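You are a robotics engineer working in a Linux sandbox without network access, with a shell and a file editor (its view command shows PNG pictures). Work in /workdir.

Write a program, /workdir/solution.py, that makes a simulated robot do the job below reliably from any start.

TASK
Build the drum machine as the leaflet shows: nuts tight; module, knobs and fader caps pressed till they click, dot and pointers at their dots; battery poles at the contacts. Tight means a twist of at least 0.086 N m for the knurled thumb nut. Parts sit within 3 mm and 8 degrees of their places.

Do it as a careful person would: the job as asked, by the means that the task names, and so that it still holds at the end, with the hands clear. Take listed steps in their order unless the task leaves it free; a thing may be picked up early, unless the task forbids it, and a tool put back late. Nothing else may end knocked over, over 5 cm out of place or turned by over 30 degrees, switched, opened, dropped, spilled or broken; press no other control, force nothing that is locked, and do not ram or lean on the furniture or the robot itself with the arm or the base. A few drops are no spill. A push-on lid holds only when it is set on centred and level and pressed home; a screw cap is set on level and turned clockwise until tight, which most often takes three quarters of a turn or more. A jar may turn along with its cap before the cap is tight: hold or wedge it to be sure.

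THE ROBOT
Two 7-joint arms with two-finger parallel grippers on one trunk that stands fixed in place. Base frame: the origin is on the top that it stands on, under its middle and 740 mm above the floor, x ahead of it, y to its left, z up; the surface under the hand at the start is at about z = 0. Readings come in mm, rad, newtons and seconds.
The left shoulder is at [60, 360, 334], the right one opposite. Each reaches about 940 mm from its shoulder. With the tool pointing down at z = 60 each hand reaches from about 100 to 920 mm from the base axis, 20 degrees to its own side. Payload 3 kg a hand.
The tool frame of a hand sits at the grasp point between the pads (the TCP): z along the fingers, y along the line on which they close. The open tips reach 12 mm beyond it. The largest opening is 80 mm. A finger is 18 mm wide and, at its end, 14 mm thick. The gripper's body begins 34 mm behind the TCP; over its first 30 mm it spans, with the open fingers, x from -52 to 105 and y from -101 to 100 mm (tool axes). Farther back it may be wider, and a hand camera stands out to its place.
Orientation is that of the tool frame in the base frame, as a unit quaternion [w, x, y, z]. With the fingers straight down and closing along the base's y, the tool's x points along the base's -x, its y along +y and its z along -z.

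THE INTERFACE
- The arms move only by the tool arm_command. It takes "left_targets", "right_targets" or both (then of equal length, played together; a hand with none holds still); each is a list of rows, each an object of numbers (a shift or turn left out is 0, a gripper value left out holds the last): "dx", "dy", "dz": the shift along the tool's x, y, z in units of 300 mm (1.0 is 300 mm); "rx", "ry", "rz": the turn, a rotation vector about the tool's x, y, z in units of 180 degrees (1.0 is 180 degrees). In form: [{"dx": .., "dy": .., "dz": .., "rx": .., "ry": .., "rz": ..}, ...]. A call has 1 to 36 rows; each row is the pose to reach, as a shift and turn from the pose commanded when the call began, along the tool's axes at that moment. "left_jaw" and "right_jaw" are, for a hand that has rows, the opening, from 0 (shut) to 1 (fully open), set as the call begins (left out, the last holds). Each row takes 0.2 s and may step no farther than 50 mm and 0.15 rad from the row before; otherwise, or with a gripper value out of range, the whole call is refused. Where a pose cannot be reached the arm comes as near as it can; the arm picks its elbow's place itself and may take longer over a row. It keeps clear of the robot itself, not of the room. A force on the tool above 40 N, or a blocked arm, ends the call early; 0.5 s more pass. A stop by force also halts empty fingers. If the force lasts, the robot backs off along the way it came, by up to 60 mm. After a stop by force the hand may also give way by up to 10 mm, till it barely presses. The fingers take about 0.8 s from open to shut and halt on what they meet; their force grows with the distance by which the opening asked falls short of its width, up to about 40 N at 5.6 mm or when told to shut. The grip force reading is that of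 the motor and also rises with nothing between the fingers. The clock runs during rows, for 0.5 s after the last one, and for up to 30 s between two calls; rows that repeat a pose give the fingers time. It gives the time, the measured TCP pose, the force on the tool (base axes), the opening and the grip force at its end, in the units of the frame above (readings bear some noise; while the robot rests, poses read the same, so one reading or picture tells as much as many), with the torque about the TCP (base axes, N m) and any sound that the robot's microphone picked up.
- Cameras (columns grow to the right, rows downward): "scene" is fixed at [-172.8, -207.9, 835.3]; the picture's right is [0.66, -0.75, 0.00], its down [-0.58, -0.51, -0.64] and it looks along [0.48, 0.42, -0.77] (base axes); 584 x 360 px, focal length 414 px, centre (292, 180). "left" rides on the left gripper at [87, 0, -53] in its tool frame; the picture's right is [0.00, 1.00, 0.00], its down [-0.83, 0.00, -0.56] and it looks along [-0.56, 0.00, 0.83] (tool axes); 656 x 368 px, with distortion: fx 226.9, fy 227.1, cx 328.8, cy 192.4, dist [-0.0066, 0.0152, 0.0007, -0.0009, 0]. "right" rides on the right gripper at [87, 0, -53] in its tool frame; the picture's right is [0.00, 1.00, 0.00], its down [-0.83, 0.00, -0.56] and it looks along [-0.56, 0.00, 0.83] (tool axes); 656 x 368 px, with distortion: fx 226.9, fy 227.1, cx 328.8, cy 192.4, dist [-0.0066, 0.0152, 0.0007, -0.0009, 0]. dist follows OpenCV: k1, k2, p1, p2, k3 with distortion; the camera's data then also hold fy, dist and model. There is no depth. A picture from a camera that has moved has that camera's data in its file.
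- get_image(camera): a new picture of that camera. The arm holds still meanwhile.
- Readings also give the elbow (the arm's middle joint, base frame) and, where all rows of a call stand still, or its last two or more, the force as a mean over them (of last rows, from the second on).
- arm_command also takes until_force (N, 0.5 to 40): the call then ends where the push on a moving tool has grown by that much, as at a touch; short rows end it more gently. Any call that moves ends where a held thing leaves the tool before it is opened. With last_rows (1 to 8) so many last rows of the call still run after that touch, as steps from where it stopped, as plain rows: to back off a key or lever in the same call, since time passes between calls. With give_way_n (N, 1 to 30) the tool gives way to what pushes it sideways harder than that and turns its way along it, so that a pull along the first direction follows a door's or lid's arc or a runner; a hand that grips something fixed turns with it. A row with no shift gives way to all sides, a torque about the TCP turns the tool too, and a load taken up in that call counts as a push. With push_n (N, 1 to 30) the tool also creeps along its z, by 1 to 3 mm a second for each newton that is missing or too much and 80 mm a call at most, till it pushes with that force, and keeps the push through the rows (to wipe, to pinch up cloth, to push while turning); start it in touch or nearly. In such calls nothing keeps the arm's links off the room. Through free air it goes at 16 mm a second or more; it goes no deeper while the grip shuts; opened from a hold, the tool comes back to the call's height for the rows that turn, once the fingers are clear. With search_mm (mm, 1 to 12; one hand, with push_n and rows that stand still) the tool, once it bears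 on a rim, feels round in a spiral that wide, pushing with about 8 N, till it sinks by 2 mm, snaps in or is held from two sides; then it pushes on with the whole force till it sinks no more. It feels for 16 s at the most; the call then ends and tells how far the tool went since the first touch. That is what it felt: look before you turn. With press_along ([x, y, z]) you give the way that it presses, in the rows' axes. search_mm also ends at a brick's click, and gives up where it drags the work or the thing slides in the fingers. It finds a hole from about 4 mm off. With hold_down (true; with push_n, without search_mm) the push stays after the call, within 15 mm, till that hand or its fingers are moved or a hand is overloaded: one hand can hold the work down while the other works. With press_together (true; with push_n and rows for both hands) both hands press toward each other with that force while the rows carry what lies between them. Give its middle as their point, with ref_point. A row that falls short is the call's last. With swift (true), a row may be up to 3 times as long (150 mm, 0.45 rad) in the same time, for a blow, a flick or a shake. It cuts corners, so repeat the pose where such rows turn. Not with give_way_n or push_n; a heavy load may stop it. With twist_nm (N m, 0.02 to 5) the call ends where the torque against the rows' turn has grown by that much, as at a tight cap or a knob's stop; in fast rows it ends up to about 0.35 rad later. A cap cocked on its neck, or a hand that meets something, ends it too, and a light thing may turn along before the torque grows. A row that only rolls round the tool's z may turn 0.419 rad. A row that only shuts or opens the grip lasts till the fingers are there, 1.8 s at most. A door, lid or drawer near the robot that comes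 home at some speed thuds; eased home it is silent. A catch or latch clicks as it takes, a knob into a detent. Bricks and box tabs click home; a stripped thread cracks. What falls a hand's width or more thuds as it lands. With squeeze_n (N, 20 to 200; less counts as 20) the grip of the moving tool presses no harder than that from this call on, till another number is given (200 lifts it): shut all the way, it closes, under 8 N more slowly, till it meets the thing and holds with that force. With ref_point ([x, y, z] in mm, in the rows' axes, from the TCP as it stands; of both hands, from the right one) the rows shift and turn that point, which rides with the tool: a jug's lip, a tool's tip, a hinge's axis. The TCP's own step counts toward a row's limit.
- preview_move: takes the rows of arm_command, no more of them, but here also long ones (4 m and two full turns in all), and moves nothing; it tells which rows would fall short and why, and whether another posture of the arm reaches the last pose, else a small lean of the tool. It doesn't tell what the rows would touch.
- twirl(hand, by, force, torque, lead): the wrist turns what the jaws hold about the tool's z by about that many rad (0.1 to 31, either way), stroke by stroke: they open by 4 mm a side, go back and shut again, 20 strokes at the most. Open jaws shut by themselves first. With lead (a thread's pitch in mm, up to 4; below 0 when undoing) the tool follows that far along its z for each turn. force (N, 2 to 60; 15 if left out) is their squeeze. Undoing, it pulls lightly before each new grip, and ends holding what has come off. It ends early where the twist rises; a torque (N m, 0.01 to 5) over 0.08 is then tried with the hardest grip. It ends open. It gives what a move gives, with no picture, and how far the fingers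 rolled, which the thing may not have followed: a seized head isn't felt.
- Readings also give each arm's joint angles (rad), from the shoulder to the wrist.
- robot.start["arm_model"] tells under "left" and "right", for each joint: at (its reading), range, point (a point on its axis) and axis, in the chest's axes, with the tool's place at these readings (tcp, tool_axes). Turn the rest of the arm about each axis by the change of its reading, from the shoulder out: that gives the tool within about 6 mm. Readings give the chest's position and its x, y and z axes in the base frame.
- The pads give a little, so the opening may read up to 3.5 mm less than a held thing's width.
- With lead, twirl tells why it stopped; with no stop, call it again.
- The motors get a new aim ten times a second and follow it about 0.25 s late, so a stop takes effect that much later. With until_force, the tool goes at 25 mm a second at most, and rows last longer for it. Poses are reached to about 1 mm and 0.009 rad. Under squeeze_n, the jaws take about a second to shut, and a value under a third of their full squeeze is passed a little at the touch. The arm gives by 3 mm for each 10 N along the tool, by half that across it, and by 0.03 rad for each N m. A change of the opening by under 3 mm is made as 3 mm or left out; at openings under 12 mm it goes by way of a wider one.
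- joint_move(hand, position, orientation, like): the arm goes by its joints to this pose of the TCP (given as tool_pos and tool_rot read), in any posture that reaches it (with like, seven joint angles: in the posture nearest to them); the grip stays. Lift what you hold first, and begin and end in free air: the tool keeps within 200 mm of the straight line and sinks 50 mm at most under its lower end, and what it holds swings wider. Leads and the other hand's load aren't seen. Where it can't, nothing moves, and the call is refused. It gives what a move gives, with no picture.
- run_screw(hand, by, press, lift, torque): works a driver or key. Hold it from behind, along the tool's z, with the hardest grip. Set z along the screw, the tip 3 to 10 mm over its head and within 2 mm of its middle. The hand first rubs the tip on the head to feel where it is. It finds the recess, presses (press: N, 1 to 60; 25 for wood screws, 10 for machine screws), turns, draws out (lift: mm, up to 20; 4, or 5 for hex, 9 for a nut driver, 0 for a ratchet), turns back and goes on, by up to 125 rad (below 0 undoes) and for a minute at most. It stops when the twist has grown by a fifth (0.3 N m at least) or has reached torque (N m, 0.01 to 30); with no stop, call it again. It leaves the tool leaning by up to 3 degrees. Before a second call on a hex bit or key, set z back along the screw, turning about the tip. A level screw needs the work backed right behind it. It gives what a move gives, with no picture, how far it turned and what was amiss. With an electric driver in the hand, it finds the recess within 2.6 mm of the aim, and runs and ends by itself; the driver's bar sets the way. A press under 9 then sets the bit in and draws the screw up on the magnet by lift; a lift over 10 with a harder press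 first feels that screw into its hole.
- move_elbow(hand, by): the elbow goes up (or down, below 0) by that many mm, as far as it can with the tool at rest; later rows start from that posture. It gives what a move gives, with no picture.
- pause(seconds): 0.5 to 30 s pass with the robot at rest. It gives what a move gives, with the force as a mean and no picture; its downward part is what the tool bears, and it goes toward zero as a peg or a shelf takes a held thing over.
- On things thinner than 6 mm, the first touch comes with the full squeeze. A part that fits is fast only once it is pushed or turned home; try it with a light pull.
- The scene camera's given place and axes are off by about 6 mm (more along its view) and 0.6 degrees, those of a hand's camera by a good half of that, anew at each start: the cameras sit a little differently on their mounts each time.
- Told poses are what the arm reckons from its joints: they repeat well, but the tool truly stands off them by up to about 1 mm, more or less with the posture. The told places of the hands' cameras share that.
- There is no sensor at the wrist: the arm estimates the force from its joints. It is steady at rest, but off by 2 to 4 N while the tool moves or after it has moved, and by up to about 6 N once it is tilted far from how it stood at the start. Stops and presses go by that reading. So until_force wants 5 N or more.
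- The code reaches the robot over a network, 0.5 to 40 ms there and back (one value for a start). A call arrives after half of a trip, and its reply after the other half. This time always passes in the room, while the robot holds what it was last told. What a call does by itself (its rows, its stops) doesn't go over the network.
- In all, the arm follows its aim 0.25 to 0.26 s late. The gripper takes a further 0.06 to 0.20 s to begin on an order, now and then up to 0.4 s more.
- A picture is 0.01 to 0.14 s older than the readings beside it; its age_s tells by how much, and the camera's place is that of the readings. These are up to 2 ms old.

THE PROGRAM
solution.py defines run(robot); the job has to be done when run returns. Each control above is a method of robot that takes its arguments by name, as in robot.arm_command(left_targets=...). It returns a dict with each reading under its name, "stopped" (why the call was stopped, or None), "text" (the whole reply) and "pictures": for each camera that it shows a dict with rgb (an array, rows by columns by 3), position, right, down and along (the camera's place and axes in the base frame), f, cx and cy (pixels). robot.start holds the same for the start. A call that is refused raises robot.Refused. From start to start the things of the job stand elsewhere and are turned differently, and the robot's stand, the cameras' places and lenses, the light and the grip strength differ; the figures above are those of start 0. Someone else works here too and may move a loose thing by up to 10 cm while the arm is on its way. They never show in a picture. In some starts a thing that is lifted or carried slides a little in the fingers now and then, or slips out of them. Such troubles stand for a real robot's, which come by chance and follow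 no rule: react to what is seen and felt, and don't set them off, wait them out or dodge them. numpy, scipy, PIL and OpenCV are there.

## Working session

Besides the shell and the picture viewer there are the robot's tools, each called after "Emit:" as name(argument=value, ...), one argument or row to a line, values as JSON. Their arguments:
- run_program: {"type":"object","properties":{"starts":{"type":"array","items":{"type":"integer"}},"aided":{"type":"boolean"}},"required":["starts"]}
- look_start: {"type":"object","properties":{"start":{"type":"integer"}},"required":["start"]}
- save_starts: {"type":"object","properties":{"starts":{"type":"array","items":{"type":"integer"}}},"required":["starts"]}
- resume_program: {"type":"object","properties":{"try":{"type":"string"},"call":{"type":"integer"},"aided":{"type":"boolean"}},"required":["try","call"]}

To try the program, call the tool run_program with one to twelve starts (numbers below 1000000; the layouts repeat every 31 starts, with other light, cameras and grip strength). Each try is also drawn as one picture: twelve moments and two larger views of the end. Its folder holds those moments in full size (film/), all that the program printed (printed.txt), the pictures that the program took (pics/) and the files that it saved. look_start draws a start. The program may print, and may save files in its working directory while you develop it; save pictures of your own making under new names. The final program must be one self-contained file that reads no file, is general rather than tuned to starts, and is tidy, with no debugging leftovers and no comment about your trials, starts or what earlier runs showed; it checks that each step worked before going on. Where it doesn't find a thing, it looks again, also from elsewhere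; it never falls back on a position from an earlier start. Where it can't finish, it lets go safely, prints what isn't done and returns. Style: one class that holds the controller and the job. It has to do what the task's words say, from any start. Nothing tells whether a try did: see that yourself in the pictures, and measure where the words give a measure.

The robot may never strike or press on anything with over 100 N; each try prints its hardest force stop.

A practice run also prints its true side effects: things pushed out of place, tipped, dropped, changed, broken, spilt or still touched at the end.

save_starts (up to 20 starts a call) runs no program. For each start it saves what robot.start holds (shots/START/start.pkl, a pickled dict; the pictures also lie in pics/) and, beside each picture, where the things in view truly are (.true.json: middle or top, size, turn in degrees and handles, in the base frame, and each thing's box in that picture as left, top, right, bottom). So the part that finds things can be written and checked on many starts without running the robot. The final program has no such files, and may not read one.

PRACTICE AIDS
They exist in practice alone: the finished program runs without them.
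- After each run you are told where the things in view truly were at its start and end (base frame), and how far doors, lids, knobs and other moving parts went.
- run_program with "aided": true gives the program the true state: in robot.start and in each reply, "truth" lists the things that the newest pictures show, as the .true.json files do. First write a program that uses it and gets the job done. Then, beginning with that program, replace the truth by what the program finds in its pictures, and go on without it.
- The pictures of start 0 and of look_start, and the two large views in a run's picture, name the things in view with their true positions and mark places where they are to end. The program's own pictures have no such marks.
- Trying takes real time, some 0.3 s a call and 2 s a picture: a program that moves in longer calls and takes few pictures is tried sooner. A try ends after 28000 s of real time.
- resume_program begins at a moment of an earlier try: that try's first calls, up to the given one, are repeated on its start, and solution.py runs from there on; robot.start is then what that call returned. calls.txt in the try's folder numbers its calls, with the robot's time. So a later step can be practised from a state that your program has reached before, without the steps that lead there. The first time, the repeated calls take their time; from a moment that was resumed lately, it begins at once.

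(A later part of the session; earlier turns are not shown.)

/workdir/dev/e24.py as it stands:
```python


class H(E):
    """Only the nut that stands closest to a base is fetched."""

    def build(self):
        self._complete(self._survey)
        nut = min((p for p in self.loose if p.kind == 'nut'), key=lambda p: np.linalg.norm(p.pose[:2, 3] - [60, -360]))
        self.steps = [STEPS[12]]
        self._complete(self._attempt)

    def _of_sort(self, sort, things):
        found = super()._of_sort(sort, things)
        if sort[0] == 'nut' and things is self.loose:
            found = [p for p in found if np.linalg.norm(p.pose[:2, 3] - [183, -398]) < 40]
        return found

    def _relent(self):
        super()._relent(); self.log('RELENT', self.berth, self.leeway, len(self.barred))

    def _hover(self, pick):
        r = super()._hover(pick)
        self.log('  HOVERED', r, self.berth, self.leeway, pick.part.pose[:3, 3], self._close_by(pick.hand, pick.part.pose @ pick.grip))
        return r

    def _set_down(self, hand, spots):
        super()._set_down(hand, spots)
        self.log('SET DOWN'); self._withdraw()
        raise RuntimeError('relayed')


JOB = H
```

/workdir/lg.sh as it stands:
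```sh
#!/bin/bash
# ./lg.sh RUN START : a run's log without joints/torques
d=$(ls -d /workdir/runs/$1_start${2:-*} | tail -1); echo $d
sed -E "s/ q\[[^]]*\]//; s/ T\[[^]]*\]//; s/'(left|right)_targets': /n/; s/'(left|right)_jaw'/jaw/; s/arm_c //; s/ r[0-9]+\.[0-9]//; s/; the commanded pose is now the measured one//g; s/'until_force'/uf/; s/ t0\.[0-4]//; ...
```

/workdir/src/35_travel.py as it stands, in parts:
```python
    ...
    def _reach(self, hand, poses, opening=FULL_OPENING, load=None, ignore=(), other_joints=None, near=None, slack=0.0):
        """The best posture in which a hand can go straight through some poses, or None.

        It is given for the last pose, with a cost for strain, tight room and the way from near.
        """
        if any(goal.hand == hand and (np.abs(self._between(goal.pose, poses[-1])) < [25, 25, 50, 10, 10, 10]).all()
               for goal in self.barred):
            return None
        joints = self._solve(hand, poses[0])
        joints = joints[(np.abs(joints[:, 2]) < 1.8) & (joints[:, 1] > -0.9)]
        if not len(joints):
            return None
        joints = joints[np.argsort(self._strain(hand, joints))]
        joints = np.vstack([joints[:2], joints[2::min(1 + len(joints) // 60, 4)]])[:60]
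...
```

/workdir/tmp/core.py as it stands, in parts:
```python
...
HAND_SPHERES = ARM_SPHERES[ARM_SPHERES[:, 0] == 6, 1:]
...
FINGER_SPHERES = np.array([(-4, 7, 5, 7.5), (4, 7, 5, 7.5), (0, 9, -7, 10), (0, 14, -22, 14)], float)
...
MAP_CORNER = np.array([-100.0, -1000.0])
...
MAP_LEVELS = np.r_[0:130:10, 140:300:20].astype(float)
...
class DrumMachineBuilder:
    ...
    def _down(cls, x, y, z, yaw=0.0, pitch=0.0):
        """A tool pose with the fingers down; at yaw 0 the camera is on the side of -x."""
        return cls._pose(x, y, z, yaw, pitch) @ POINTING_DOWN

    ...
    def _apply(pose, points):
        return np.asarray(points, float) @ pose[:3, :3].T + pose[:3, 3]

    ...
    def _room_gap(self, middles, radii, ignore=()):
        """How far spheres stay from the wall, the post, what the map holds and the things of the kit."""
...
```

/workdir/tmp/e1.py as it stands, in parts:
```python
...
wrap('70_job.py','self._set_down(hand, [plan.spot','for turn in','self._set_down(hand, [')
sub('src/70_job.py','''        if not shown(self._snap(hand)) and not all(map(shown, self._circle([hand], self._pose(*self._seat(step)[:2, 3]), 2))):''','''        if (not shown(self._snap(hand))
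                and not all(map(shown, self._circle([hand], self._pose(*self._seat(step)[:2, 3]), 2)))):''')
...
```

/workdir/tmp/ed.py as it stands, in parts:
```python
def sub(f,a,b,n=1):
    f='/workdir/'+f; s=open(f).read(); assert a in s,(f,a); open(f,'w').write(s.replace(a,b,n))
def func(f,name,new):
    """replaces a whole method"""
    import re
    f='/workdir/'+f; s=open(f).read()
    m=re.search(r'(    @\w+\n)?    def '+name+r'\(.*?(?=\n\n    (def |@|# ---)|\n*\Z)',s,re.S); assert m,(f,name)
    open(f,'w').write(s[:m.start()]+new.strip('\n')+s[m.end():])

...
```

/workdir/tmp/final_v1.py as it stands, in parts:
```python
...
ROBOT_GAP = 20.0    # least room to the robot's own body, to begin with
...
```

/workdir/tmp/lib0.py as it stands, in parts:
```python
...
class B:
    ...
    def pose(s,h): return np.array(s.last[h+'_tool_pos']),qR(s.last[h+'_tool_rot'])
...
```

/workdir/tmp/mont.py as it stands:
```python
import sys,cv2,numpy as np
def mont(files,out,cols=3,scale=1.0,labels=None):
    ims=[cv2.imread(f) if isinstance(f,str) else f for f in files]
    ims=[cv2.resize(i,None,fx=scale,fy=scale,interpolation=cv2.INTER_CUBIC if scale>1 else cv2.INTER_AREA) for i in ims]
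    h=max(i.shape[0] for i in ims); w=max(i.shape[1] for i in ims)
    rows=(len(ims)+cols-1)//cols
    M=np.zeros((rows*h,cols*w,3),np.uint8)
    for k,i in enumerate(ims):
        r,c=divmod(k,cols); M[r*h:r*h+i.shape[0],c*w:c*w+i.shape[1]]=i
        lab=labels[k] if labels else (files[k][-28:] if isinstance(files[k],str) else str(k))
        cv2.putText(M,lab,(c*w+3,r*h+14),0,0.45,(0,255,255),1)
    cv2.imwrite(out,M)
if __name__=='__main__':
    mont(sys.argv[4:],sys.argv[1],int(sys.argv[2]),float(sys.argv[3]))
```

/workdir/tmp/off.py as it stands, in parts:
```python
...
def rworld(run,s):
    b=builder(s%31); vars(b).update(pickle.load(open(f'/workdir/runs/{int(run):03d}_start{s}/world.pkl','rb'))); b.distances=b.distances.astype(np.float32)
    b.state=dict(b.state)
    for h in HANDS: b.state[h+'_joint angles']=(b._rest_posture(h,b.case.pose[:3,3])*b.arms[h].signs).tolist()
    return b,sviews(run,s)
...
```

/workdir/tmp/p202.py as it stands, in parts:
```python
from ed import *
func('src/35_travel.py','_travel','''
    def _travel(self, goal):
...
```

```bash
cd /workdir/tmp; sed -n '/def _carve/,/def _find_large/p' ../src/48_find.py | head -90; cat > t207.py <<'E'
from off import *
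ims=[]
for run,s in ((53,357),(53,419),(53,388),(53,1008)):
  b,V=rworld(run,s)
  nut=min(b.loose,key=lambda p:np.linalg.norm(p.pose[:2,3]-[183,-398]))
  T=b._down(183.84,-398.5,21.64,180,27)
  fingers=FINGER_SPHERES+[0,14.5,0,0]
  S=np.vstack([HAND_SPHERES,fingers,fingers*[1,-1,1,1]])
  M=b._apply(T,S[:,:3])
  g=[b._room_gap(M[None,i:i+1],S[i:i+1,3],[nut])[0] for i in range(len(S))]
  print(s,[(S[i].tolist(),round(float(g[i]),1)) for i in np.argsort(g)[:5]])
  h=(b.solid*(MAP_LEVELS[:,None,None]+10)).max(0)
  i0,j0=((np.array([60,-560])-MAP_CORNER)/5).astype(int); sub=h[i0:i0+64,j0:j0+56]
  im=cv2.resize(np.clip(sub*3,0,255).astype(np.uint8),None,fx=6,fy=6,interpolation=cv2.INTER_NEAREST); im=cv2.cvtColor(im,cv2.COLOR_GRAY2BGR)
  for m,r in zip(M,S[:,3]):
      if m[2]-r<45: cv2.circle(im,(int((m[1]+560+2.5)*1.2),int((m[0]-60+2.5)*1.2)),int(r*1.2),(0,0,255),1)
  ims.append(im[::-1,::-1])
cv2.imwrite('a.png',np.hstack(ims))
E
python3 t207.py
```

```text
    def _carve(self, views):
        """Takes out of the map all that lies on or above the lines of sight to the bare table."""
        for view in views:
            patches = ndimage.label(ndimage.binary_erosion(self._tint(view).table, np.ones((3, 3))))[0]
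            bare = (patches > 0) & (np.bincount(patches.ravel())[patches] > 2500)
            cells = np.argwhere(self.solid)
            points = np.c_[cells[:, 1:] * MAP_CELL + MAP_CORNER, MAP_LEVELS[cells[:, 0]]]
            passed = self._lookup(bare, self._project(view, points), False) & (points[:, 2] < view.centre[2] - 30)
            self.solid[tuple(cells[passed].T)] = False
            self.solid = np.logical_and.accumulate(self.solid)
        ground = self._grid(0.0)
        depths = np.flatnonzero((~self.solid[0]).sum(1) >= 12)
        self.wall = max(self.wall, ground[depths.max(initial=0), 0, 0])
        own = ground[..., 0] < 60
        for arm in self.arms.values():
            own |= np.linalg.norm(ground[..., :2] - arm.shoulder[:2], axis=2) < 100
        self.solid[:, own | (np.linalg.norm(ground, axis=2) < 90)] = False
        self._unmap(self._things())
        self._slope_leaflets(ground[..., 0])
        self._unmap([])

    def _unmap(self, things):
        """Takes things of the kit out of the map, and works out the distances to what is left in it."""
        ground = self._grid(0.0)
        for thing in things:
            small = thing.kind in SYMMETRY
            covered = self._distance(thing, ground) < (14 if small else 22)
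            footprint = self._distance(thing, ground + [0, 0, 8]) < 3
            patches = ndimage.label(self.solid[0])[0]
            own = np.isin(patches, patches[footprint]) & self.solid[0]
            if small and (self._distance(thing, ground[own]) < 25).all():
                covered &= ~self.solid[0]
                covered |= own
            elif small and self.solid[MAP_LEVELS == 30][0][covered].sum() > footprint.sum():
                covered &= ~self.solid[MAP_LEVELS == 70][0]
            self.solid[:, covered] = False
        for level, solid in zip(self.distances, self.solid):
            level[:] = (cv2.distanceTransform((~solid).astype(np.uint8), cv2.DIST_L2, 5) - 0.5) * MAP_CELL

    def _mapped(self, part):
        """The height of what the map holds at a part's place."""
        row, column = np.clip(np.round((part.pose[:2, 3] - MAP_CORNER) / MAP_CELL).astype(int),
                              0, np.array(MAP_SHAPE) - 1)
        return MAP_LEVELS[self.solid[:, row, column]].max(initial=0)

    def _slope_leaflets(self, depth):
        """Cuts the map back to the leaning faces of the leaflets, known by their long, straight feet."""
        before_wall = self.solid[0, depth[:, 0] < self.wall - 45]
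        fronts = depth[np.maximum(len(before_wall) - np.logical_and.accumulate(before_wall[::-1]).sum(0), 0), 0]
        places, counts = np.unique(fronts[(fronts > 300) & (fronts < self.wall - 100)], return_counts=True)
        if counts.max(initial=0) > 20:
            foot = places[counts.argmax()]
            along = ndimage.binary_closing(np.abs(fronts - foot) <= 15, np.ones(12))
            along = ndimage.binary_opening(along, np.ones(30))
            face = (depth - foot + 5) / np.tan(np.radians(LEAFLET_LEAN))
            self.solid[(MAP_LEVELS[:, None, None] > np.maximum(face - 5, 0)) & (depth > foot - 16) & along] = False
357 [([4.0, 21.5, 5.0, 7.5], 16.0), ([4.0, -21.5, 5.0, 7.5], 20.2), ([-4.0, 21.5, 5.0, 7.5], 21.0), ([0.0, -23.5, -7.0, 10.0], 21.2), ([-4.0, -21.5, 5.0, 7.5], 22.7)]
419 [([4.0, 21.5, 5.0, 7.5], 17.0), ([4.0, -21.5, 5.0, 7.5], 19.8), ([0.0, -23.5, -7.0, 10.0], 21.1), ([-4.0, 21.5, 5.0, 7.5], 22.0), ([-4.0, -21.5, 5.0, 7.5], 22.6)]
388 [([4.0, 21.5, 5.0, 7.5], 17.0), ([4.0, -21.5, 5.0, 7.5], 20.9), ([-4.0, 21.5, 5.0, 7.5], 22.0), ([0.0, -23.5, -7.0, 10.0], 22.7), ([-4.0, -21.5, 5.0, 7.5], 24.1)]
1008 [([4.0, 21.5, 5.0, 7.5], 17.0), ([4.0, -21.5, 5.0, 7.5], 20.5), ([0.0, -23.5, -7.0, 10.0], 21.8), ([-4.0, 21.5, 5.0, 7.5], 22.0), ([-4.0, -21.5, 5.0, 7.5], 23.3)]
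```

View /workdir/tmp/a.png

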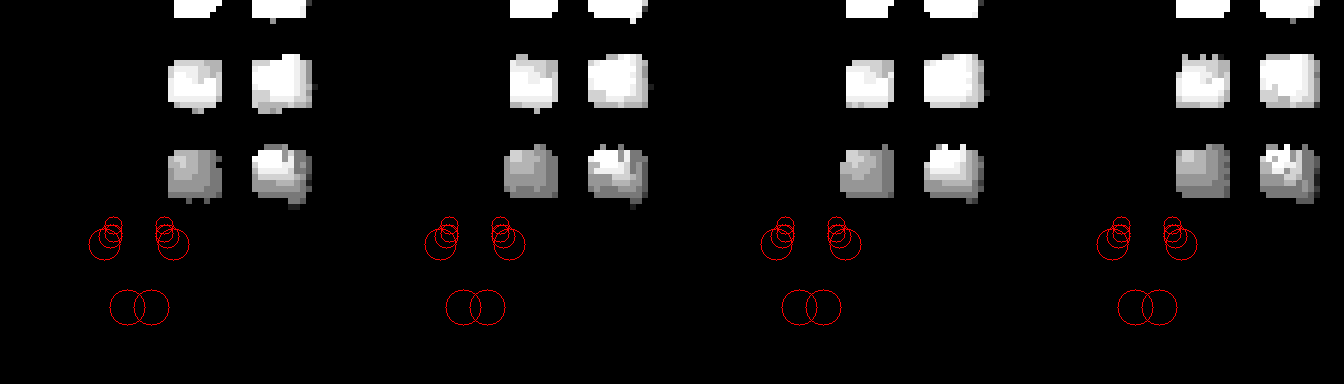

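```bash
cd /workdir/tmp; sed -i 's/180,27)/180,-27)/' t207.py; python3 t207.py
```

```text
357 [([0.0, 36.0, -66.0, 32.0], -8.0), ([0.0, 72.0, -66.0, 32.0], 0.2), ([92.0, 0.0, -66.0, 21.0], 1.5), ([0.0, 28.5, -22.0, 14.0], 3.5), ([0.0, 0.0, -66.0, 32.0], 4.7)]
419 [([0.0, 36.0, -66.0, 32.0], -5.1), ([0.0, 72.0, -66.0, 32.0], 1.5), ([0.0, 28.5, -22.0, 14.0], 4.5), ([92.0, 0.0, -66.0, 21.0], 6.5), ([0.0, 0.0, -66.0, 32.0], 7.1)]
388 [([0.0, 36.0, -66.0, 32.0], -8.0), ([0.0, 72.0, -66.0, 32.0], 0.2), ([0.0, 0.0, -66.0, 32.0], 3.9), ([0.0, 28.5, -22.0, 14.0], 4.5), ([0.0, 87.0, -48.0, 16.0], 5.2)]
1008 [([0.0, 36.0, -66.0, 32.0], -5.1), ([92.0, 0.0, -66.0, 21.0], 1.5), ([0.0, 72.0, -66.0, 32.0], 3.6), ([0.0, 0.0, -66.0, 32.0], 3.9), ([0.0, 28.5, -22.0, 14.0], 4.5)]
```

View /workdir/tmp/a.png

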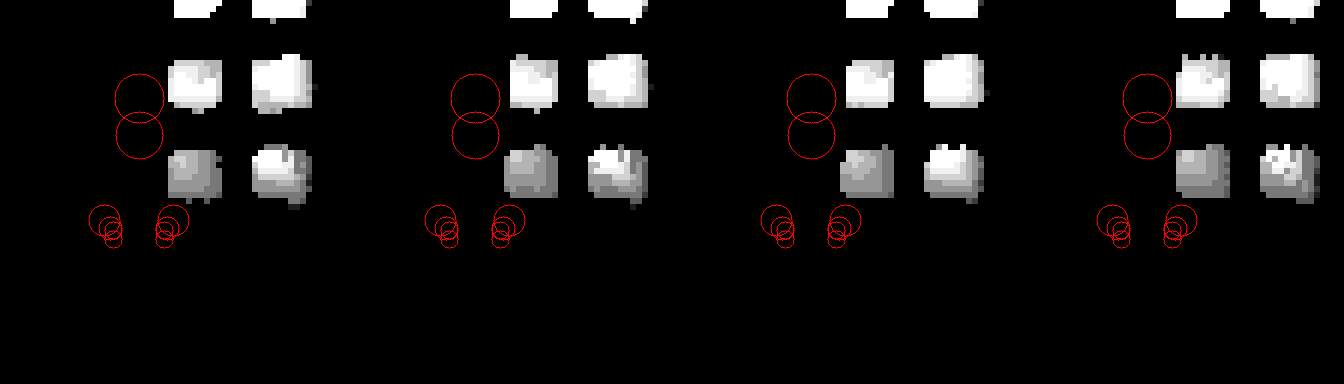

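```bash
cd /workdir/tmp; python3 - <<'E'
from ed import *
func('src/70_job.py','_relent','''
    def _relent(self):
        """Lets the hands come closer to the robot and to what the map holds, and in the end try again what has failed.

        The map makes things a little larger than they are.
        """
        self.leeway += 2 * (self.leeway < (6 if self.berth > ROBOT_GAP else 12))
        self.berth -= 4
        if self.berth < ROBOT_GAP - 8:
            self.berth, self.barred = ROBOT_GAP, []
''')
sub('src/35_travel.py','[25, 25, 50, 10, 10, 10]','[25, 25, 50, 5, 5, 10]')
E
cd ..; ./build.sh dev/xlib.py dev/full.py dev/e24.py; awk 'length>120' src/*.py; cat dev/full.py | head -120
```

```text
2601 solution.py


class E(X):
    MAXTROUBLE = 36

    def _fit(self, shots, pose, freedoms, reaches, mount=None, **k):
        f = super()._fit(shots, pose, freedoms, reaches, mount, **k)
        if mount is not None: self.log('CAL', len(shots), self.show(f.pose), f.mount, f.matched, round(f.share, 2))
        elif not self.quiet: self.log('    fit', len(shots), len(freedoms), self.show(f.pose), 'd', self._between(pose, f.pose), f.matched, round(f.share, 2))
        return f
    quiet = False
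    troubles = 0

    def _find_large(self, kind, views):
        self.quiet = True
        try: r = super()._find_large(kind, views)
        finally: self.quiet = False
        self.log('FOUND', kind, r and (self.show(r.pose), r.score))
        return r

    def _survey(self):
        self.tag = 'survey'
        super()._survey()
        self.logtruth('case')
        pickle.dump(dict(mount=self.mount, case=self.case, loose=self.loose, solid=self.solid, distances=self.distances.astype(np.float16), wall=self.wall, table_tint=self.table_tint), open('world.pkl', 'wb'))
        self.log('LOOSE', len(self.loose), [(p.kind, p.colour, round(float(p.score), 1)) for p in self.loose if p.score < 1.5 or p.colour == 'black'])

    def _snap(self, camera):
        v = super()._snap(camera)
        k = self.pics[-1]; k.case = self.case and self.case.pose.copy(); k.done = len(self.done); k.placed = bool(self.placed)
        k.held = self.held.get(camera) and (self.held[camera].thing.kind, self.held[camera].pose.copy())
        k.loose = [(p.kind, p.colour, p.pose.copy()) for p in self.loose]
        return v

    def guard(self, name, f, *a):
        try:
            return f(*a)
        except (ValueError, cv2.error, TypeError, IndexError, AttributeError, KeyError):
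            self.log('Error', traceback.format_exc()); raise
        except self.Trouble as e:
            self.log('TROUBLE', name, e, '@', [l.name for l in traceback.extract_tb(e.__traceback__)][2:]); self.troubles += 1
            if self.troubles > self.MAXTROUBLE or time.time() - self.t0 > 3000: raise RuntimeError('too many troubles')
            raise

    def _attempt(self):
        step = self._undone()[0]
        self.log(f'STEP {len(self.done)} {step.kind} {step.colour} t{self.state["clock"]:.0f} real {time.time() - self.t0:.0f} call {self.ncall}')
        self.guard('attempt', super()._attempt)

    def _recover(self):
        self.tag = 'recover'
        if self.lost:
            self.log('SLIP', self.lost.thing.kind, 'from', self.lost.thing.pose[:2, 3], 'at', self._tool(self.lost.hand)[:3, 3])
            kind = self.lost.thing.kind
            self.guard('recover', super()._recover); self.logtruth(kind)
        else:
            self.guard('recover', super()._recover)

    def _update(self, view):
        before = [(p, p.pose.copy()) for p in self.loose]
        super()._update(view)
        for p, pose in before:
            if not any(p is o for o in self.loose): self.log('GONE', p.kind, p.colour, pose[:2, 3])
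            elif np.abs(pose - p.pose).max() > 6: self.log('MOVED', p.kind, p.colour, pose[:2, 3], p.pose[:2, 3])
        for p in self.loose:
            if not any(p is o for o, _ in before): self.log('NEW', p.kind, p.colour, p.pose[:2, 3], round(p.score, 2))

    def _hover(self, pick):
        self.tag = 'hover ' + pick.part.kind
        self.log('  HOVER', pick.hand, self.show(pick.part.pose), 'grip', self.show(pick.grip), 'w', round(pick.opening), 'cost', round(pick.cost, 1))
        return super()._hover(pick)

    def _regrip(self, step):
        self.tag = 'regrip ' + step.kind; self.log('REGRIP')
        return super()._regrip(step)

    def _search(self, sort, first=()):
        self.tag = 'search'; self.log('SEARCH', sort, first)
        return super()._search(sort, first)

    def _examine(self, part):
        self.tag = 'examine ' + part.kind
        t = time.process_time(); r = super()._examine(part)
        self.log('EXAMINED', r, part.kind, self._middle(part), 'up', part.pose[2, :3], 'astray', part.astray, 'cpu', round(time.process_time() - t, 1))
        self.near(part)
        return r

    def near(self, part):
        for t in self.truth or []:
            if part.kind in t['name'] and np.hypot(*(self._middle(part)[:2] - t['centre'][:2])) < 40:
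                self.log('    TRUTH', t['name'], t['centre'], t['yaw'], t['tilt'], t['foot_top_z'])

    def _pick_up(self, pick):
        if pick.part.astray: self.log('  STRAYPICK', pick.hand, self.show(pick.part.pose @ pick.grip), pick.pinch.lean, pick.pinch.end, round(pick.opening, 1), round(pick.cost, 1))
        return super()._pick_up(pick)

    def _point(self, hand):
        self.tag = 'point knob'
        super()._point(hand); self.log('  POINTED', self.show(self._in_case(hand)))

    def _check_hold(self, view):
        before = self.held[view.camera].pose
        r = super()._check_hold(view)
        self.log('  HOLD', self.held[view.camera].thing.kind, self._between(view.tool @ before, view.tool @ self.held[view.camera].pose), r)
        return r

    def _on_seat(self, view, step):
        p = super()._on_seat(view, step)
        self.log('  ONSEAT', step.kind, None if p is None else self._between(self._seat(step), p))
        return p

    def _grasp(self, pick):
        self.tag = 'grasp ' + pick.part.kind
        super()._grasp(pick)
        self.log('  HELD', self.show(np.linalg.inv(self.held[pick.hand].pose)))

    def _deliver(self, hand, step):
        self.tag = 'seat ' + step.kind
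        return super()._deliver(hand, step)
```

Emit:
run_program(
  starts=[357,450,481,512],
  aided=true,
)

```text
start 357: the program ran to its end; ended at 434 s after 282 calls; force stops 0; side effects: none; picture: runs/054_start357/film.png
truly, at the start (base frame, mm): drum machine case middle [314.0, -26.0, 26.0], turned -82.0 degrees; square battery middle [482.0, 86.0, 9.0], turned -118.0 degrees; red drum pad middle [356.0, -260.0, 9.0], turned -65.0 degrees; blue drum pad middle [526.0, -337.0, 9.0], turned 127.0 degrees; yellow drum pad middle [470.0, 19.0, 9.0], turned 84.0 degrees; blue drum pad middle [197.0, -329.0, 9.0], turned 139.0 degrees; yellow drum pad middle [481.0, -95.0, 9.0], turned 41.0 degrees; red drum pad middle [190.0, -235.0, 9.0], turned -69.0 degrees; face plate middle [295.0, 256.0, 9.0], turned -146.0 degrees; sound module middle [494.0, 246.0, 8.0], turned -65.0 degrees; black pointer knob middle [340.0, -188.0, 9.0], turned 29.0 degrees; black pointer knob middle [461.0, -295.0, 9.0], turned -28.0 degrees; teal pointer knob middle [410.0, -380.0, 9.0], turned 49.0 degrees; fader cap middle [468.0, -168.0, 7.0], turned 60.0 degrees; fader cap middle [382.0, -314.0, 7.0], turned -72.0 degrees; brown block middle [460.0, -443.0, 55.0], turned -90.0 degrees
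truly, at the end (base frame, mm): drum machine case middle [314.0, -26.0, 26.0], turned -82.0 degrees; square battery middle [482.0, 86.0, 9.0], turned -118.0 degrees; red drum pad middle [356.0, -260.0, 9.0], turned -65.0 degrees; blue drum pad middle [526.0, -337.0, 9.0], turned 127.0 degrees; yellow drum pad middle [470.0, 19.0, 9.0], turned 84.0 degrees; blue drum pad middle [197.0, -329.0, 9.0], turned 139.0 degrees; yellow drum pad middle [481.0, -95.0, 9.0], turned 41.0 degrees; red drum pad middle [190.0, -235.0, 9.0], turned -69.0 degrees; face plate middle [295.0, 256.0, 9.0], turned -146.0 degrees; sound module middle [494.0, 246.0, 8.0], turned -65.0 degrees; knurled thumb nut middle [114.0, -188.0, 6.0], turned -61.0 degrees; knurled thumb nut middle [263.0, -256.0, 6.0], turned 3.0 degrees; knurled thumb nut middle [277.0, -192.0, 6.0], turned 73.0 degrees; knurled thumb nut middle [294.0, -357.0, 6.0], turned 123.0 degrees; black pointer knob middle [340.0, -188.0, 9.0], turned 29.0 degrees; teal pointer knob middle [260.0, -301.0, 9.0], turned 19.0 degrees
truly, parts that move: flat card box right side turns from 90 (shut) to 0 (open) degrees: 0 at the start, 0 to 0 on the way, 0 at the end
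ouble(f"no {step.colour} {step.kind} is to be seen")
<run_path>.DrumMachineBuilder.Trouble: no yellow nut is to be seen

start 450: the program ran to its end; ended at 328 s after 200 calls; force stops 0; side effects: none; picture: runs/054_start450/film.png
truly, at the start (base frame, mm): drum machine case middle [314.0, -26.0, 26.0], turned -82.0 degrees; square battery middle [482.0, 86.0, 9.0], turned -117.0 degrees; red drum pad middle [357.0, -260.0, 9.0], turned -65.0 degrees; blue drum pad middle [526.0, -336.0, 9.0], turned 127.0 degrees; yellow drum pad middle [470.0, 19.0, 9.0], turned 84.0 degrees; blue drum pad middle [197.0, -329.0, 9.0], turned 139.0 degrees; yellow drum pad middle [481.0, -95.0, 9.0], turned 41.0 degrees; red drum pad middle [190.0, -235.0, 9.0], turned -69.0 degrees; face plate middle [295.0, 256.0, 9.0], turned -146.0 degrees; sound module middle [494.0, 246.0, 8.0], turned -65.0 degrees; knurled thumb nut middle [114.0, -188.0, 6.0], turned -61.0 degrees; knurled thumb nut middle [263.0, -256.0, 6.0], turned 3.0 degrees; knurled thumb nut middle [277.0, -192.0, 6.0], turned 73.0 degrees; knurled thumb nut middle [183.0, -398.0, 6.0], turned 75.0 degrees; black pointer knob middle [341.0, -188.0, 9.0], turned 29.0 degrees; teal pointer knob middle [260.0, -300.0, 9.0], turned 19.0 degrees
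truly, at the end (base frame, mm): drum machine case middle [314.0, -26.0, 26.0], turned -82.0 degrees; square battery middle [482.0, 86.0, 9.0], turned -117.0 degrees; red drum pad middle [357.0, -260.0, 9.0], turned -65.0 degrees; blue drum pad middle [526.0, -336.0, 9.0], turned 127.0 degrees; yellow drum pad middle [470.0, 19.0, 9.0], turned 84.0 degrees; blue drum pad middle [197.0, -329.0, 9.0], turned 139.0 degrees; yellow drum pad middle [481.0, -95.0, 9.0], turned 41.0 degrees; red drum pad middle [190.0, -235.0, 9.0], turned -69.0 degrees; face plate middle [295.0, 256.0, 9.0], turned -146.0 degrees; sound module middle [494.0, 246.0, 8.0], turned -65.0 degrees; knurled thumb nut middle [114.0, -188.0, 6.0], turned -61.0 degrees; knurled thumb nut middle [263.0, -256.0, 6.0], turned 3.0 degrees; knurled thumb nut middle [277.0, -192.0, 6.0], turned 73.0 degrees; knurled thumb nut middle [183.0, -398.0, 6.0], turned 75.0 degrees; black pointer knob middle [341.0, -188.0, 9.0], turned 29.0 degrees; teal pointer knob middle [260.0, -300.0, 9.0], turned 19.0 degrees
elf.Trouble(f"the {hand} hand has no clear way")
<run_path>.DrumMachineBuilder.Trouble: the right hand has no clear way

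start 481: the program ran to its end; ended at 354 s after 215 calls; force stops 0; side effects: none; picture: runs/054_start481/film.png
truly, at the start (base frame, mm): drum machine case middle [314.0, -26.0, 26.0], turned -82.0 degrees; square battery middle [482.0, 86.0, 9.0], turned -118.0 degrees; red drum pad middle [356.0, -260.0, 9.0], turned -65.0 degrees; blue drum pad middle [526.0, -337.0, 9.0], turned 127.0 degrees; yellow drum pad middle [470.0, 19.0, 9.0], turned 84.0 degrees; blue drum pad middle [197.0, -329.0, 9.0], turned 139.0 degrees; yellow drum pad middle [481.0, -95.0, 9.0], turned 41.0 degrees; red drum pad middle [190.0, -235.0, 9.0], turned -69.0 degrees; face plate middle [295.0, 256.0, 9.0], turned -146.0 degrees; sound module middle [494.0, 246.0, 8.0], turned -65.0 degrees; knurled thumb nut middle [114.0, -188.0, 6.0], turned -61.0 degrees; knurled thumb nut middle [263.0, -256.0, 6.0], turned 3.0 degrees; knurled thumb nut middle [277.0, -192.0, 6.0], turned 73.0 degrees; knurled thumb nut middle [183.0, -399.0, 6.0], turned 75.0 degrees; black pointer knob middle [340.0, -188.0, 9.0], turned 29.0 degrees; teal pointer knob middle [260.0, -301.0, 9.0], turned 19.0 degrees
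truly, at the end (base frame, mm): drum machine case middle [314.0, -26.0, 26.0], turned -82.0 degrees; square battery middle [482.0, 86.0, 9.0], turned -118.0 degrees; red drum pad middle [356.0, -260.0, 9.0], turned -65.0 degrees; blue drum pad middle [526.0, -337.0, 9.0], turned 127.0 degrees; yellow drum pad middle [470.0, 19.0, 9.0], turned 84.0 degrees; blue drum pad middle [197.0, -329.0, 9.0], turned 139.0 degrees; yellow drum pad middle [481.0, -95.0, 9.0], turned 41.0 degrees; red drum pad middle [190.0, -235.0, 9.0], turned -69.0 degrees; face plate middle [295.0, 256.0, 9.0], turned -146.0 degrees; sound module middle [494.0, 246.0, 8.0], turned -65.0 degrees; knurled thumb nut middle [114.0, -188.0, 6.0], turned -61.0 degrees; knurled thumb nut middle [263.0, -256.0, 6.0], turned 3.0 degrees; knurled thumb nut middle [277.0, -192.0, 6.0], turned 73.0 degrees; knurled thumb nut middle [419.0, -220.0, 6.0], turned 103.0 degrees; black pointer knob middle [340.0, -188.0, 9.0], turned 29.0 degrees; teal pointer knob middle [260.0, -301.0, 9.0], turned 19.0 degrees
^^^^^^^^^^^^^^^^^
  File "solution.py", line 2598, in _set_down
    raise RuntimeError('relayed')
RuntimeError: relayed

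start 512: the program ran to its end; ended at 487 s after 290 calls; force stops 0; side effects: none; picture: runs/054_start512/film.png
truly, at the start (base frame, mm): drum machine case middle [314.0, -26.0, 26.0], turned -82.0 degrees; square battery middle [482.0, 86.0, 9.0], turned -118.0 degrees; red drum pad middle [356.0, -260.0, 9.0], turned -65.0 degrees; blue drum pad middle [526.0, -337.0, 9.0], turned 127.0 degrees; yellow drum pad middle [470.0, 19.0, 9.0], turned 84.0 degrees; blue drum pad middle [197.0, -329.0, 9.0], turned 139.0 degrees; yellow drum pad middle [481.0, -95.0, 9.0], turned 41.0 degrees; red drum pad middle [190.0, -235.0, 9.0], turned -69.0 degrees; face plate middle [295.0, 256.0, 9.0], turned -146.0 degrees; sound module middle [494.0, 246.0, 8.0], turned -65.0 degrees; knurled thumb nut middle [114.0, -188.0, 6.0], turned -61.0 degrees; knurled thumb nut middle [263.0, -256.0, 6.0], turned 3.0 degrees; knurled thumb nut middle [277.0, -192.0, 6.0], turned 73.0 degrees; knurled thumb nut middle [183.0, -399.0, 6.0], turned 75.0 degrees; black pointer knob middle [340.0, -188.0, 9.0], turned 29.0 degrees; teal pointer knob middle [260.0, -301.0, 9.0], turned 19.0 degrees
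truly, at the end (base frame, mm): drum machine case middle [314.0, -26.0, 26.0], turned -82.0 degrees; square battery middle [482.0, 86.0, 9.0], turned -118.0 degrees; red drum pad middle [356.0, -260.0, 9.0], turned -65.0 degrees; blue drum pad middle [526.0, -337.0, 9.0], turned 127.0 degrees; yellow drum pad middle [470.0, 19.0, 9.0], turned 84.0 degrees; blue drum pad middle [197.0, -329.0, 9.0], turned 139.0 degrees; yellow drum pad middle [481.0, -95.0, 9.0], turned 41.0 degrees; red drum pad middle [190.0, -235.0, 9.0], turned -69.0 degrees; face plate middle [295.0, 256.0, 9.0], turned -146.0 degrees; sound module middle [494.0, 246.0, 8.0], turned -65.0 degrees; knurled thumb nut middle [114.0, -188.0, 6.0], turned -61.0 degrees; knurled thumb nut middle [263.0, -256.0, 6.0], turned 3.0 degrees; knurled thumb nut middle [277.0, -192.0, 6.0], turned 73.0 degrees; knurled thumb nut middle [320.0, -321.0, 6.0], turned 74.0 degrees; black pointer knob middle [340.0, -188.0, 9.0], turned 29.0 degrees; teal pointer knob middle [260.0, -301.0, 9.0], turned 19.0 degrees
^^^^^^^^^^^^^^^^^
  File "solution.py", line 2598, in _set_down
    raise RuntimeError('relayed')
RuntimeError: relayed
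```

```bash
cd /workdir; for s in 357 450 481 512; do ./lg.sh 054 $s | grep "RELENT\|HOVER\|TROUBLE\|meet\|SET DOWN\|runs\|SLIP\|STOP" | cut -c1-230 | awk '{k=$0; sub(/[0-9.]+ [0-9.]+ [0-9]+$/,"",k); if(k!=p2 || NR<3) print; p2=p1; p1=k}' | head -40; done
```

```text
/workdir/runs/054_start357
RELENT 16.0 2.0 0
 #59 l {n2} -> [269.6 -374.6 117.8] y145.1 F[-0.6, -2.6, 0.8] w80.0 g0.0 t106 left hand out of reach, approached as far as the arm can: row 1 (row 1: the arm would meet the other arm; short by 21.0 mm and 0.122 rad) | head pan, ti
 #61 l {n3} -> [262.6 -381.9 118.8] y156.5 F[0.8, 0.6, 0.5] w80.0 g0.1 t109 left hand out of reach, approached as far as the arm can: row 1 (row 1: the arm would meet the other arm; short by 15.0 mm and 0.087 rad) | head pan, tilt
 #62 l {n4} -> [262.6 -381.9 118.7] y156.5 F[0.8, 0.5, 0.6] w80.0 g0.0 t110 left hand out of reach, approached as far as the arm can: row 1 (row 1: the arm would meet the other arm; short by 10.0 mm and 0.122 rad) | head pan, tilt
 #67 l {n3} -> [283. -375. 128.2] y36.1 t2.9 F[-0.3, -0.1, 0.2] w80.0 g0.1 t120 left hand out of reach, approached as far as the arm can: row 2 (row 2: the arm would meet the other arm; short by 9.0 mm and 0.035 rad) | head pan, t
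 #72 l {n4} -> [259.4 -409.7 225.4] y-127.8 F[0.3, -2.5, 0.9] w80.0 g0.3 t129 left hand out of reach, approached as far as the arm can: row 1 (row 1: the arm would meet the other arm; short by 20.0 mm and 0.017 rad) | head pan, ti
TROUBLE attempt neither hand can bring the nut to its seat @ ['_fetch']
RELENT 32.0 4.0 5
 HOVER left [182.35 -399.18 0. ] y-0.0 grip [0.1 0. 19.42] y180.0 t27.0 w 29 cost 12.8
 #209 l {n1} -> [224.3 -396.2 102.2] y-178.9 t25.8 F[-0.6, -1.3, 0.3] w80.0 g0.0 t368 STOP stopped in row 1 (left hand): the arm was blocked (arm near the other arm) head pan, tilt: [-0.028, 1.133] || stopped in row 1 (left hand):
TROUBLE attempt the left hand did not arrive: stopped in row 1 (left hand): the arm was blocked (arm near the other arm) @ ['_fetch', '_hover', '_hover', '_hover', '_view_from', '_travel', '_cover', '_follow', '_expect_at']
 HOVER left [182.35 -399.18 0. ] y-0.0 grip [4.96 -12. 19.63] y180.0 t20.0 w 51 cost 15.5
 #210 l {n1} -> [213.5 -410.7 94.4] y180.0 t20.1 F[-0.3, -1.4, -0.2] w80.0 g0.0 t375 STOP stopped in row 1 (left hand): the arm was blocked (arm near the other arm) head pan, tilt: [-0.028, 1.133] || stopped in row 1 (left hand): 
TROUBLE attempt the left hand did not arrive: stopped in row 1 (left hand): the arm was blocked (arm near the other arm) @ ['_fetch', '_hover', '_hover', '_hover', '_view_from', '_travel', '_cover', '_follow', '_expect_at']
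 HOVER right [182.35 -399.18 0. ] y-0.0 grip [4.96 -12. 19.63] y180.0 t20.0 w 51 cost 27.6
 HOVERED True 16.0 8.0 [183.15 -398.74 0. ] True
TROUBLE attempt the nut slipped out of the fingers @ ['_fetch', '_set_down', '_set_down', '_set_down', '_view_from', '_travel', '_cover', '_swing', '_call', '_call']
SLIP nut from [184. -410.45] at [301. -348.4 107.6]
TROUBLE attempt no yellow nut is to be seen @ ['_fetch']
TROUBLE attempt no yellow nut is to be seen @ ['_fetch']
/workdir/runs/054_start450
RELENT 16.0 2.0 0
 #59 l {n2} -> [269.9 -373.7 117.9] y145.3 F[1.4, -1.4, 0.0] w80.0 g0.0 t108 left hand out of reach, approached as far as the arm can: row 1 (row 1: the arm would meet the other arm; short by 21.0 mm and 0.122 rad)
 #61 l {n3} -> [262.3 -381. 118.8] y156.5 F[-0.3, 2.4, 1.3] w80.0 g0.0 t110 left hand out of reach, approached as far as the arm can: row 1 (row 1: the arm would meet the other arm; short by 15.0 mm and 0.087 rad)
 #62 l {n4} -> [262.3 -381. 118.8] y156.5 F[-0.5, 2.4, 1.6] w80.0 g0.0 t112 left hand out of reach, approached as far as the arm can: row 1 (row 1: the arm would meet the other arm; short by 10.0 mm and 0.122 rad)
 #63 l {n3} -> [262.3 -381. 118.8] y156.5 F[-0.5, 2.3, 1.6] w80.0 g0.0 t113 left hand out of reach, approached as far as the arm can: row 1 (row 1: the arm would meet the other arm; short by 9.0 mm and 0.122 rad)
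 #64 l {n2} -> [262.3 -381. 118.8] y156.5 F[-0.5, 2.3, 1.5] w80.0 g0.1 t114 left hand out of reach, approached as far as the arm can: row 1 (row 1: the arm would meet the other arm; short by 28.0 mm and 0.14 rad)
TROUBLE attempt neither hand can bring the nut to its seat @ ['_fetch']
RELENT 32.0 4.0 5
 HOVER left [182.18 -397.48 0. ] y-0.0 grip [0.1 0. 19.42] y180.0 t27.0 w 29 cost 13.1
TROUBLE attempt the right hand has no clear way @ ['_fetch', '_hover', '_hover', '_hover', '_view_from', '_take_over', '_park', '_travel', '_route']
/workdir/runs/054_start481
RELENT 16.0 2.0 0
 #59 l {n2} -> [272.1 -374.8 117.7] y145.2 F[-0.8, -0.7, -0.3] w79.9 g0.0 t106 left hand out of reach, approached as far as the arm can: row 1 (row 1: the arm would meet the other arm; short by 20.0 mm and 0.122 rad)
 #61 l {n3} -> [258.7 -383.2 104.9] y165.5 t1.4 F[0.4, -0.3, 0.0] w79.9 g0.0 t109 left hand out of reach, approached as far as the arm can: row 2 (row 2: the arm would meet the other arm; short by 3.0 mm and 0.052 rad)
 #62 l {n3} -> [258.9 -383.2 105. ] y165.5 t1.4 F[0.3, -0.5, 0.0] w79.9 g0.0 t111 left hand out of reach, approached as far as the arm can: row 1 (row 1: the arm would meet the other arm; short by 18.0 mm and 0.122 rad)
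 #63 l {n2} -> [258.9 -383.2 105. ] y165.5 t1.4 F[0.0, -0.4, 0.1] w79.9 g0.1 t112 left hand out of reach, approached as far as the arm can: row 1 (row 1: the arm would meet the other arm; short by 32.0 mm and 0.052 rad)
 #64 l {n2} -> [258.9 -383.2 105. ] y165.5 t1.4 F[0.1, -0.3, 0.2] w79.9 g0.0 t113 left hand out of reach, approached as far as the arm can: row 1 (row 1: the arm would meet the other arm; short by 19.0 mm and 0.122 rad)
TROUBLE attempt neither hand can bring the nut to its seat @ ['_fetch']
RELENT 32.0 4.0 5
 HOVER left [183.81 -398.76 0. ] y-0.0 grip [1.24 0. 21.64] y180.0 t27.0 w 29 cost 13.8
 HOVERED True 16.0 8.0 [182.97 -398.33 0. ] True
SET DOWN
/workdir/runs/054_start512
RELENT 16.0 2.0 0
 #59 l {n2} -> [270.2 -375.7 117.6] y145.3 F[-0.2, 1.4, 0.5] w79.9 g0.1 t104 left hand out of reach, approached as far as the arm can: row 1 (row 1: the arm would meet the other arm; short by 21.0 mm and 0.122 rad)
 #61 l {n3} -> [262.3 -382.1 119.3] y156.2 F[-1.1, 0.9, 0.5] w79.9 g0.0 t107 left hand out of reach, approached as far as the arm can: row 1 (row 1: the arm would meet the other arm; short by 15.0 mm and 0.087 rad)
 #65 l {n6} -> [269.2 -397.8 178.9] y-71.9 t0.5 F[0.4, 1.0, -0.1] w79.9 g0.1 t115 left hand out of reach, approached as far as the arm can: row 3 (row 3: the arm would meet the other arm; short by 10.0 mm and 0.07 rad)
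 #70 l {n4} -> [279.8 -371.6 122.2] y35.0 t4.9 F[-0.3, 1.0, 0.7] w79.9 g0.0 t124 left hand out of reach, approached as far as the arm can: row 4 (row 4: the arm would meet the other arm; short by 12.0 mm and 0.07 rad)
 #73 l {n14} -> [263.8 -391.5 114.7] y-120.2 t0.5 F[0.6, 1.0, -0.9] w79.9 g0.0 t133 left hand out of reach, approached as far as the arm can: row 12 (row 12: the arm would meet the other arm; short by 6.0 mm and 0.105 rad)
TROUBLE attempt neither hand can bring the nut to its seat @ ['_fetch']
RELENT 32.0 4.0 5
 HOVER left [183.76 -398.87 0. ] y-0.0 grip [-1.26 0. 16.74] y180.0 t27.0 w 29 cost 12.7
 HOVERED True 16.0 8.0 [181.83 -398.16 0. ] True
 #204 l {uf: 12, n4, jaw: 29.1} -> [183.8 -397.5 23.8] y179.9 t26.9 F[0.0, 0.1, 0.6] w28.8 g0.1 t358 left hand out of reach, approached as far as the arm can: row 3 (row 3: the arm would meet the robot's body; short by 8.0 mm and 
TROUBLE attempt the left hand did not arrive: it fell short @ ['_fetch', '_pick_up', '_pick_up', '_grasp', '_grasp', '_expect_at']
RELENT 16.0 10.0 6
TROUBLE attempt neither hand can bring the nut to its seat @ ['_fetch']
 HOVER left [183.64 -399.09 0. ] y-0.0 grip [10.6 0. 17.57] y180.0 t20.0 w 29 cost 13.5
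 HOVERED True 16.0 10.0 [182.51 -398.34 0. ] True
SET DOWN
```

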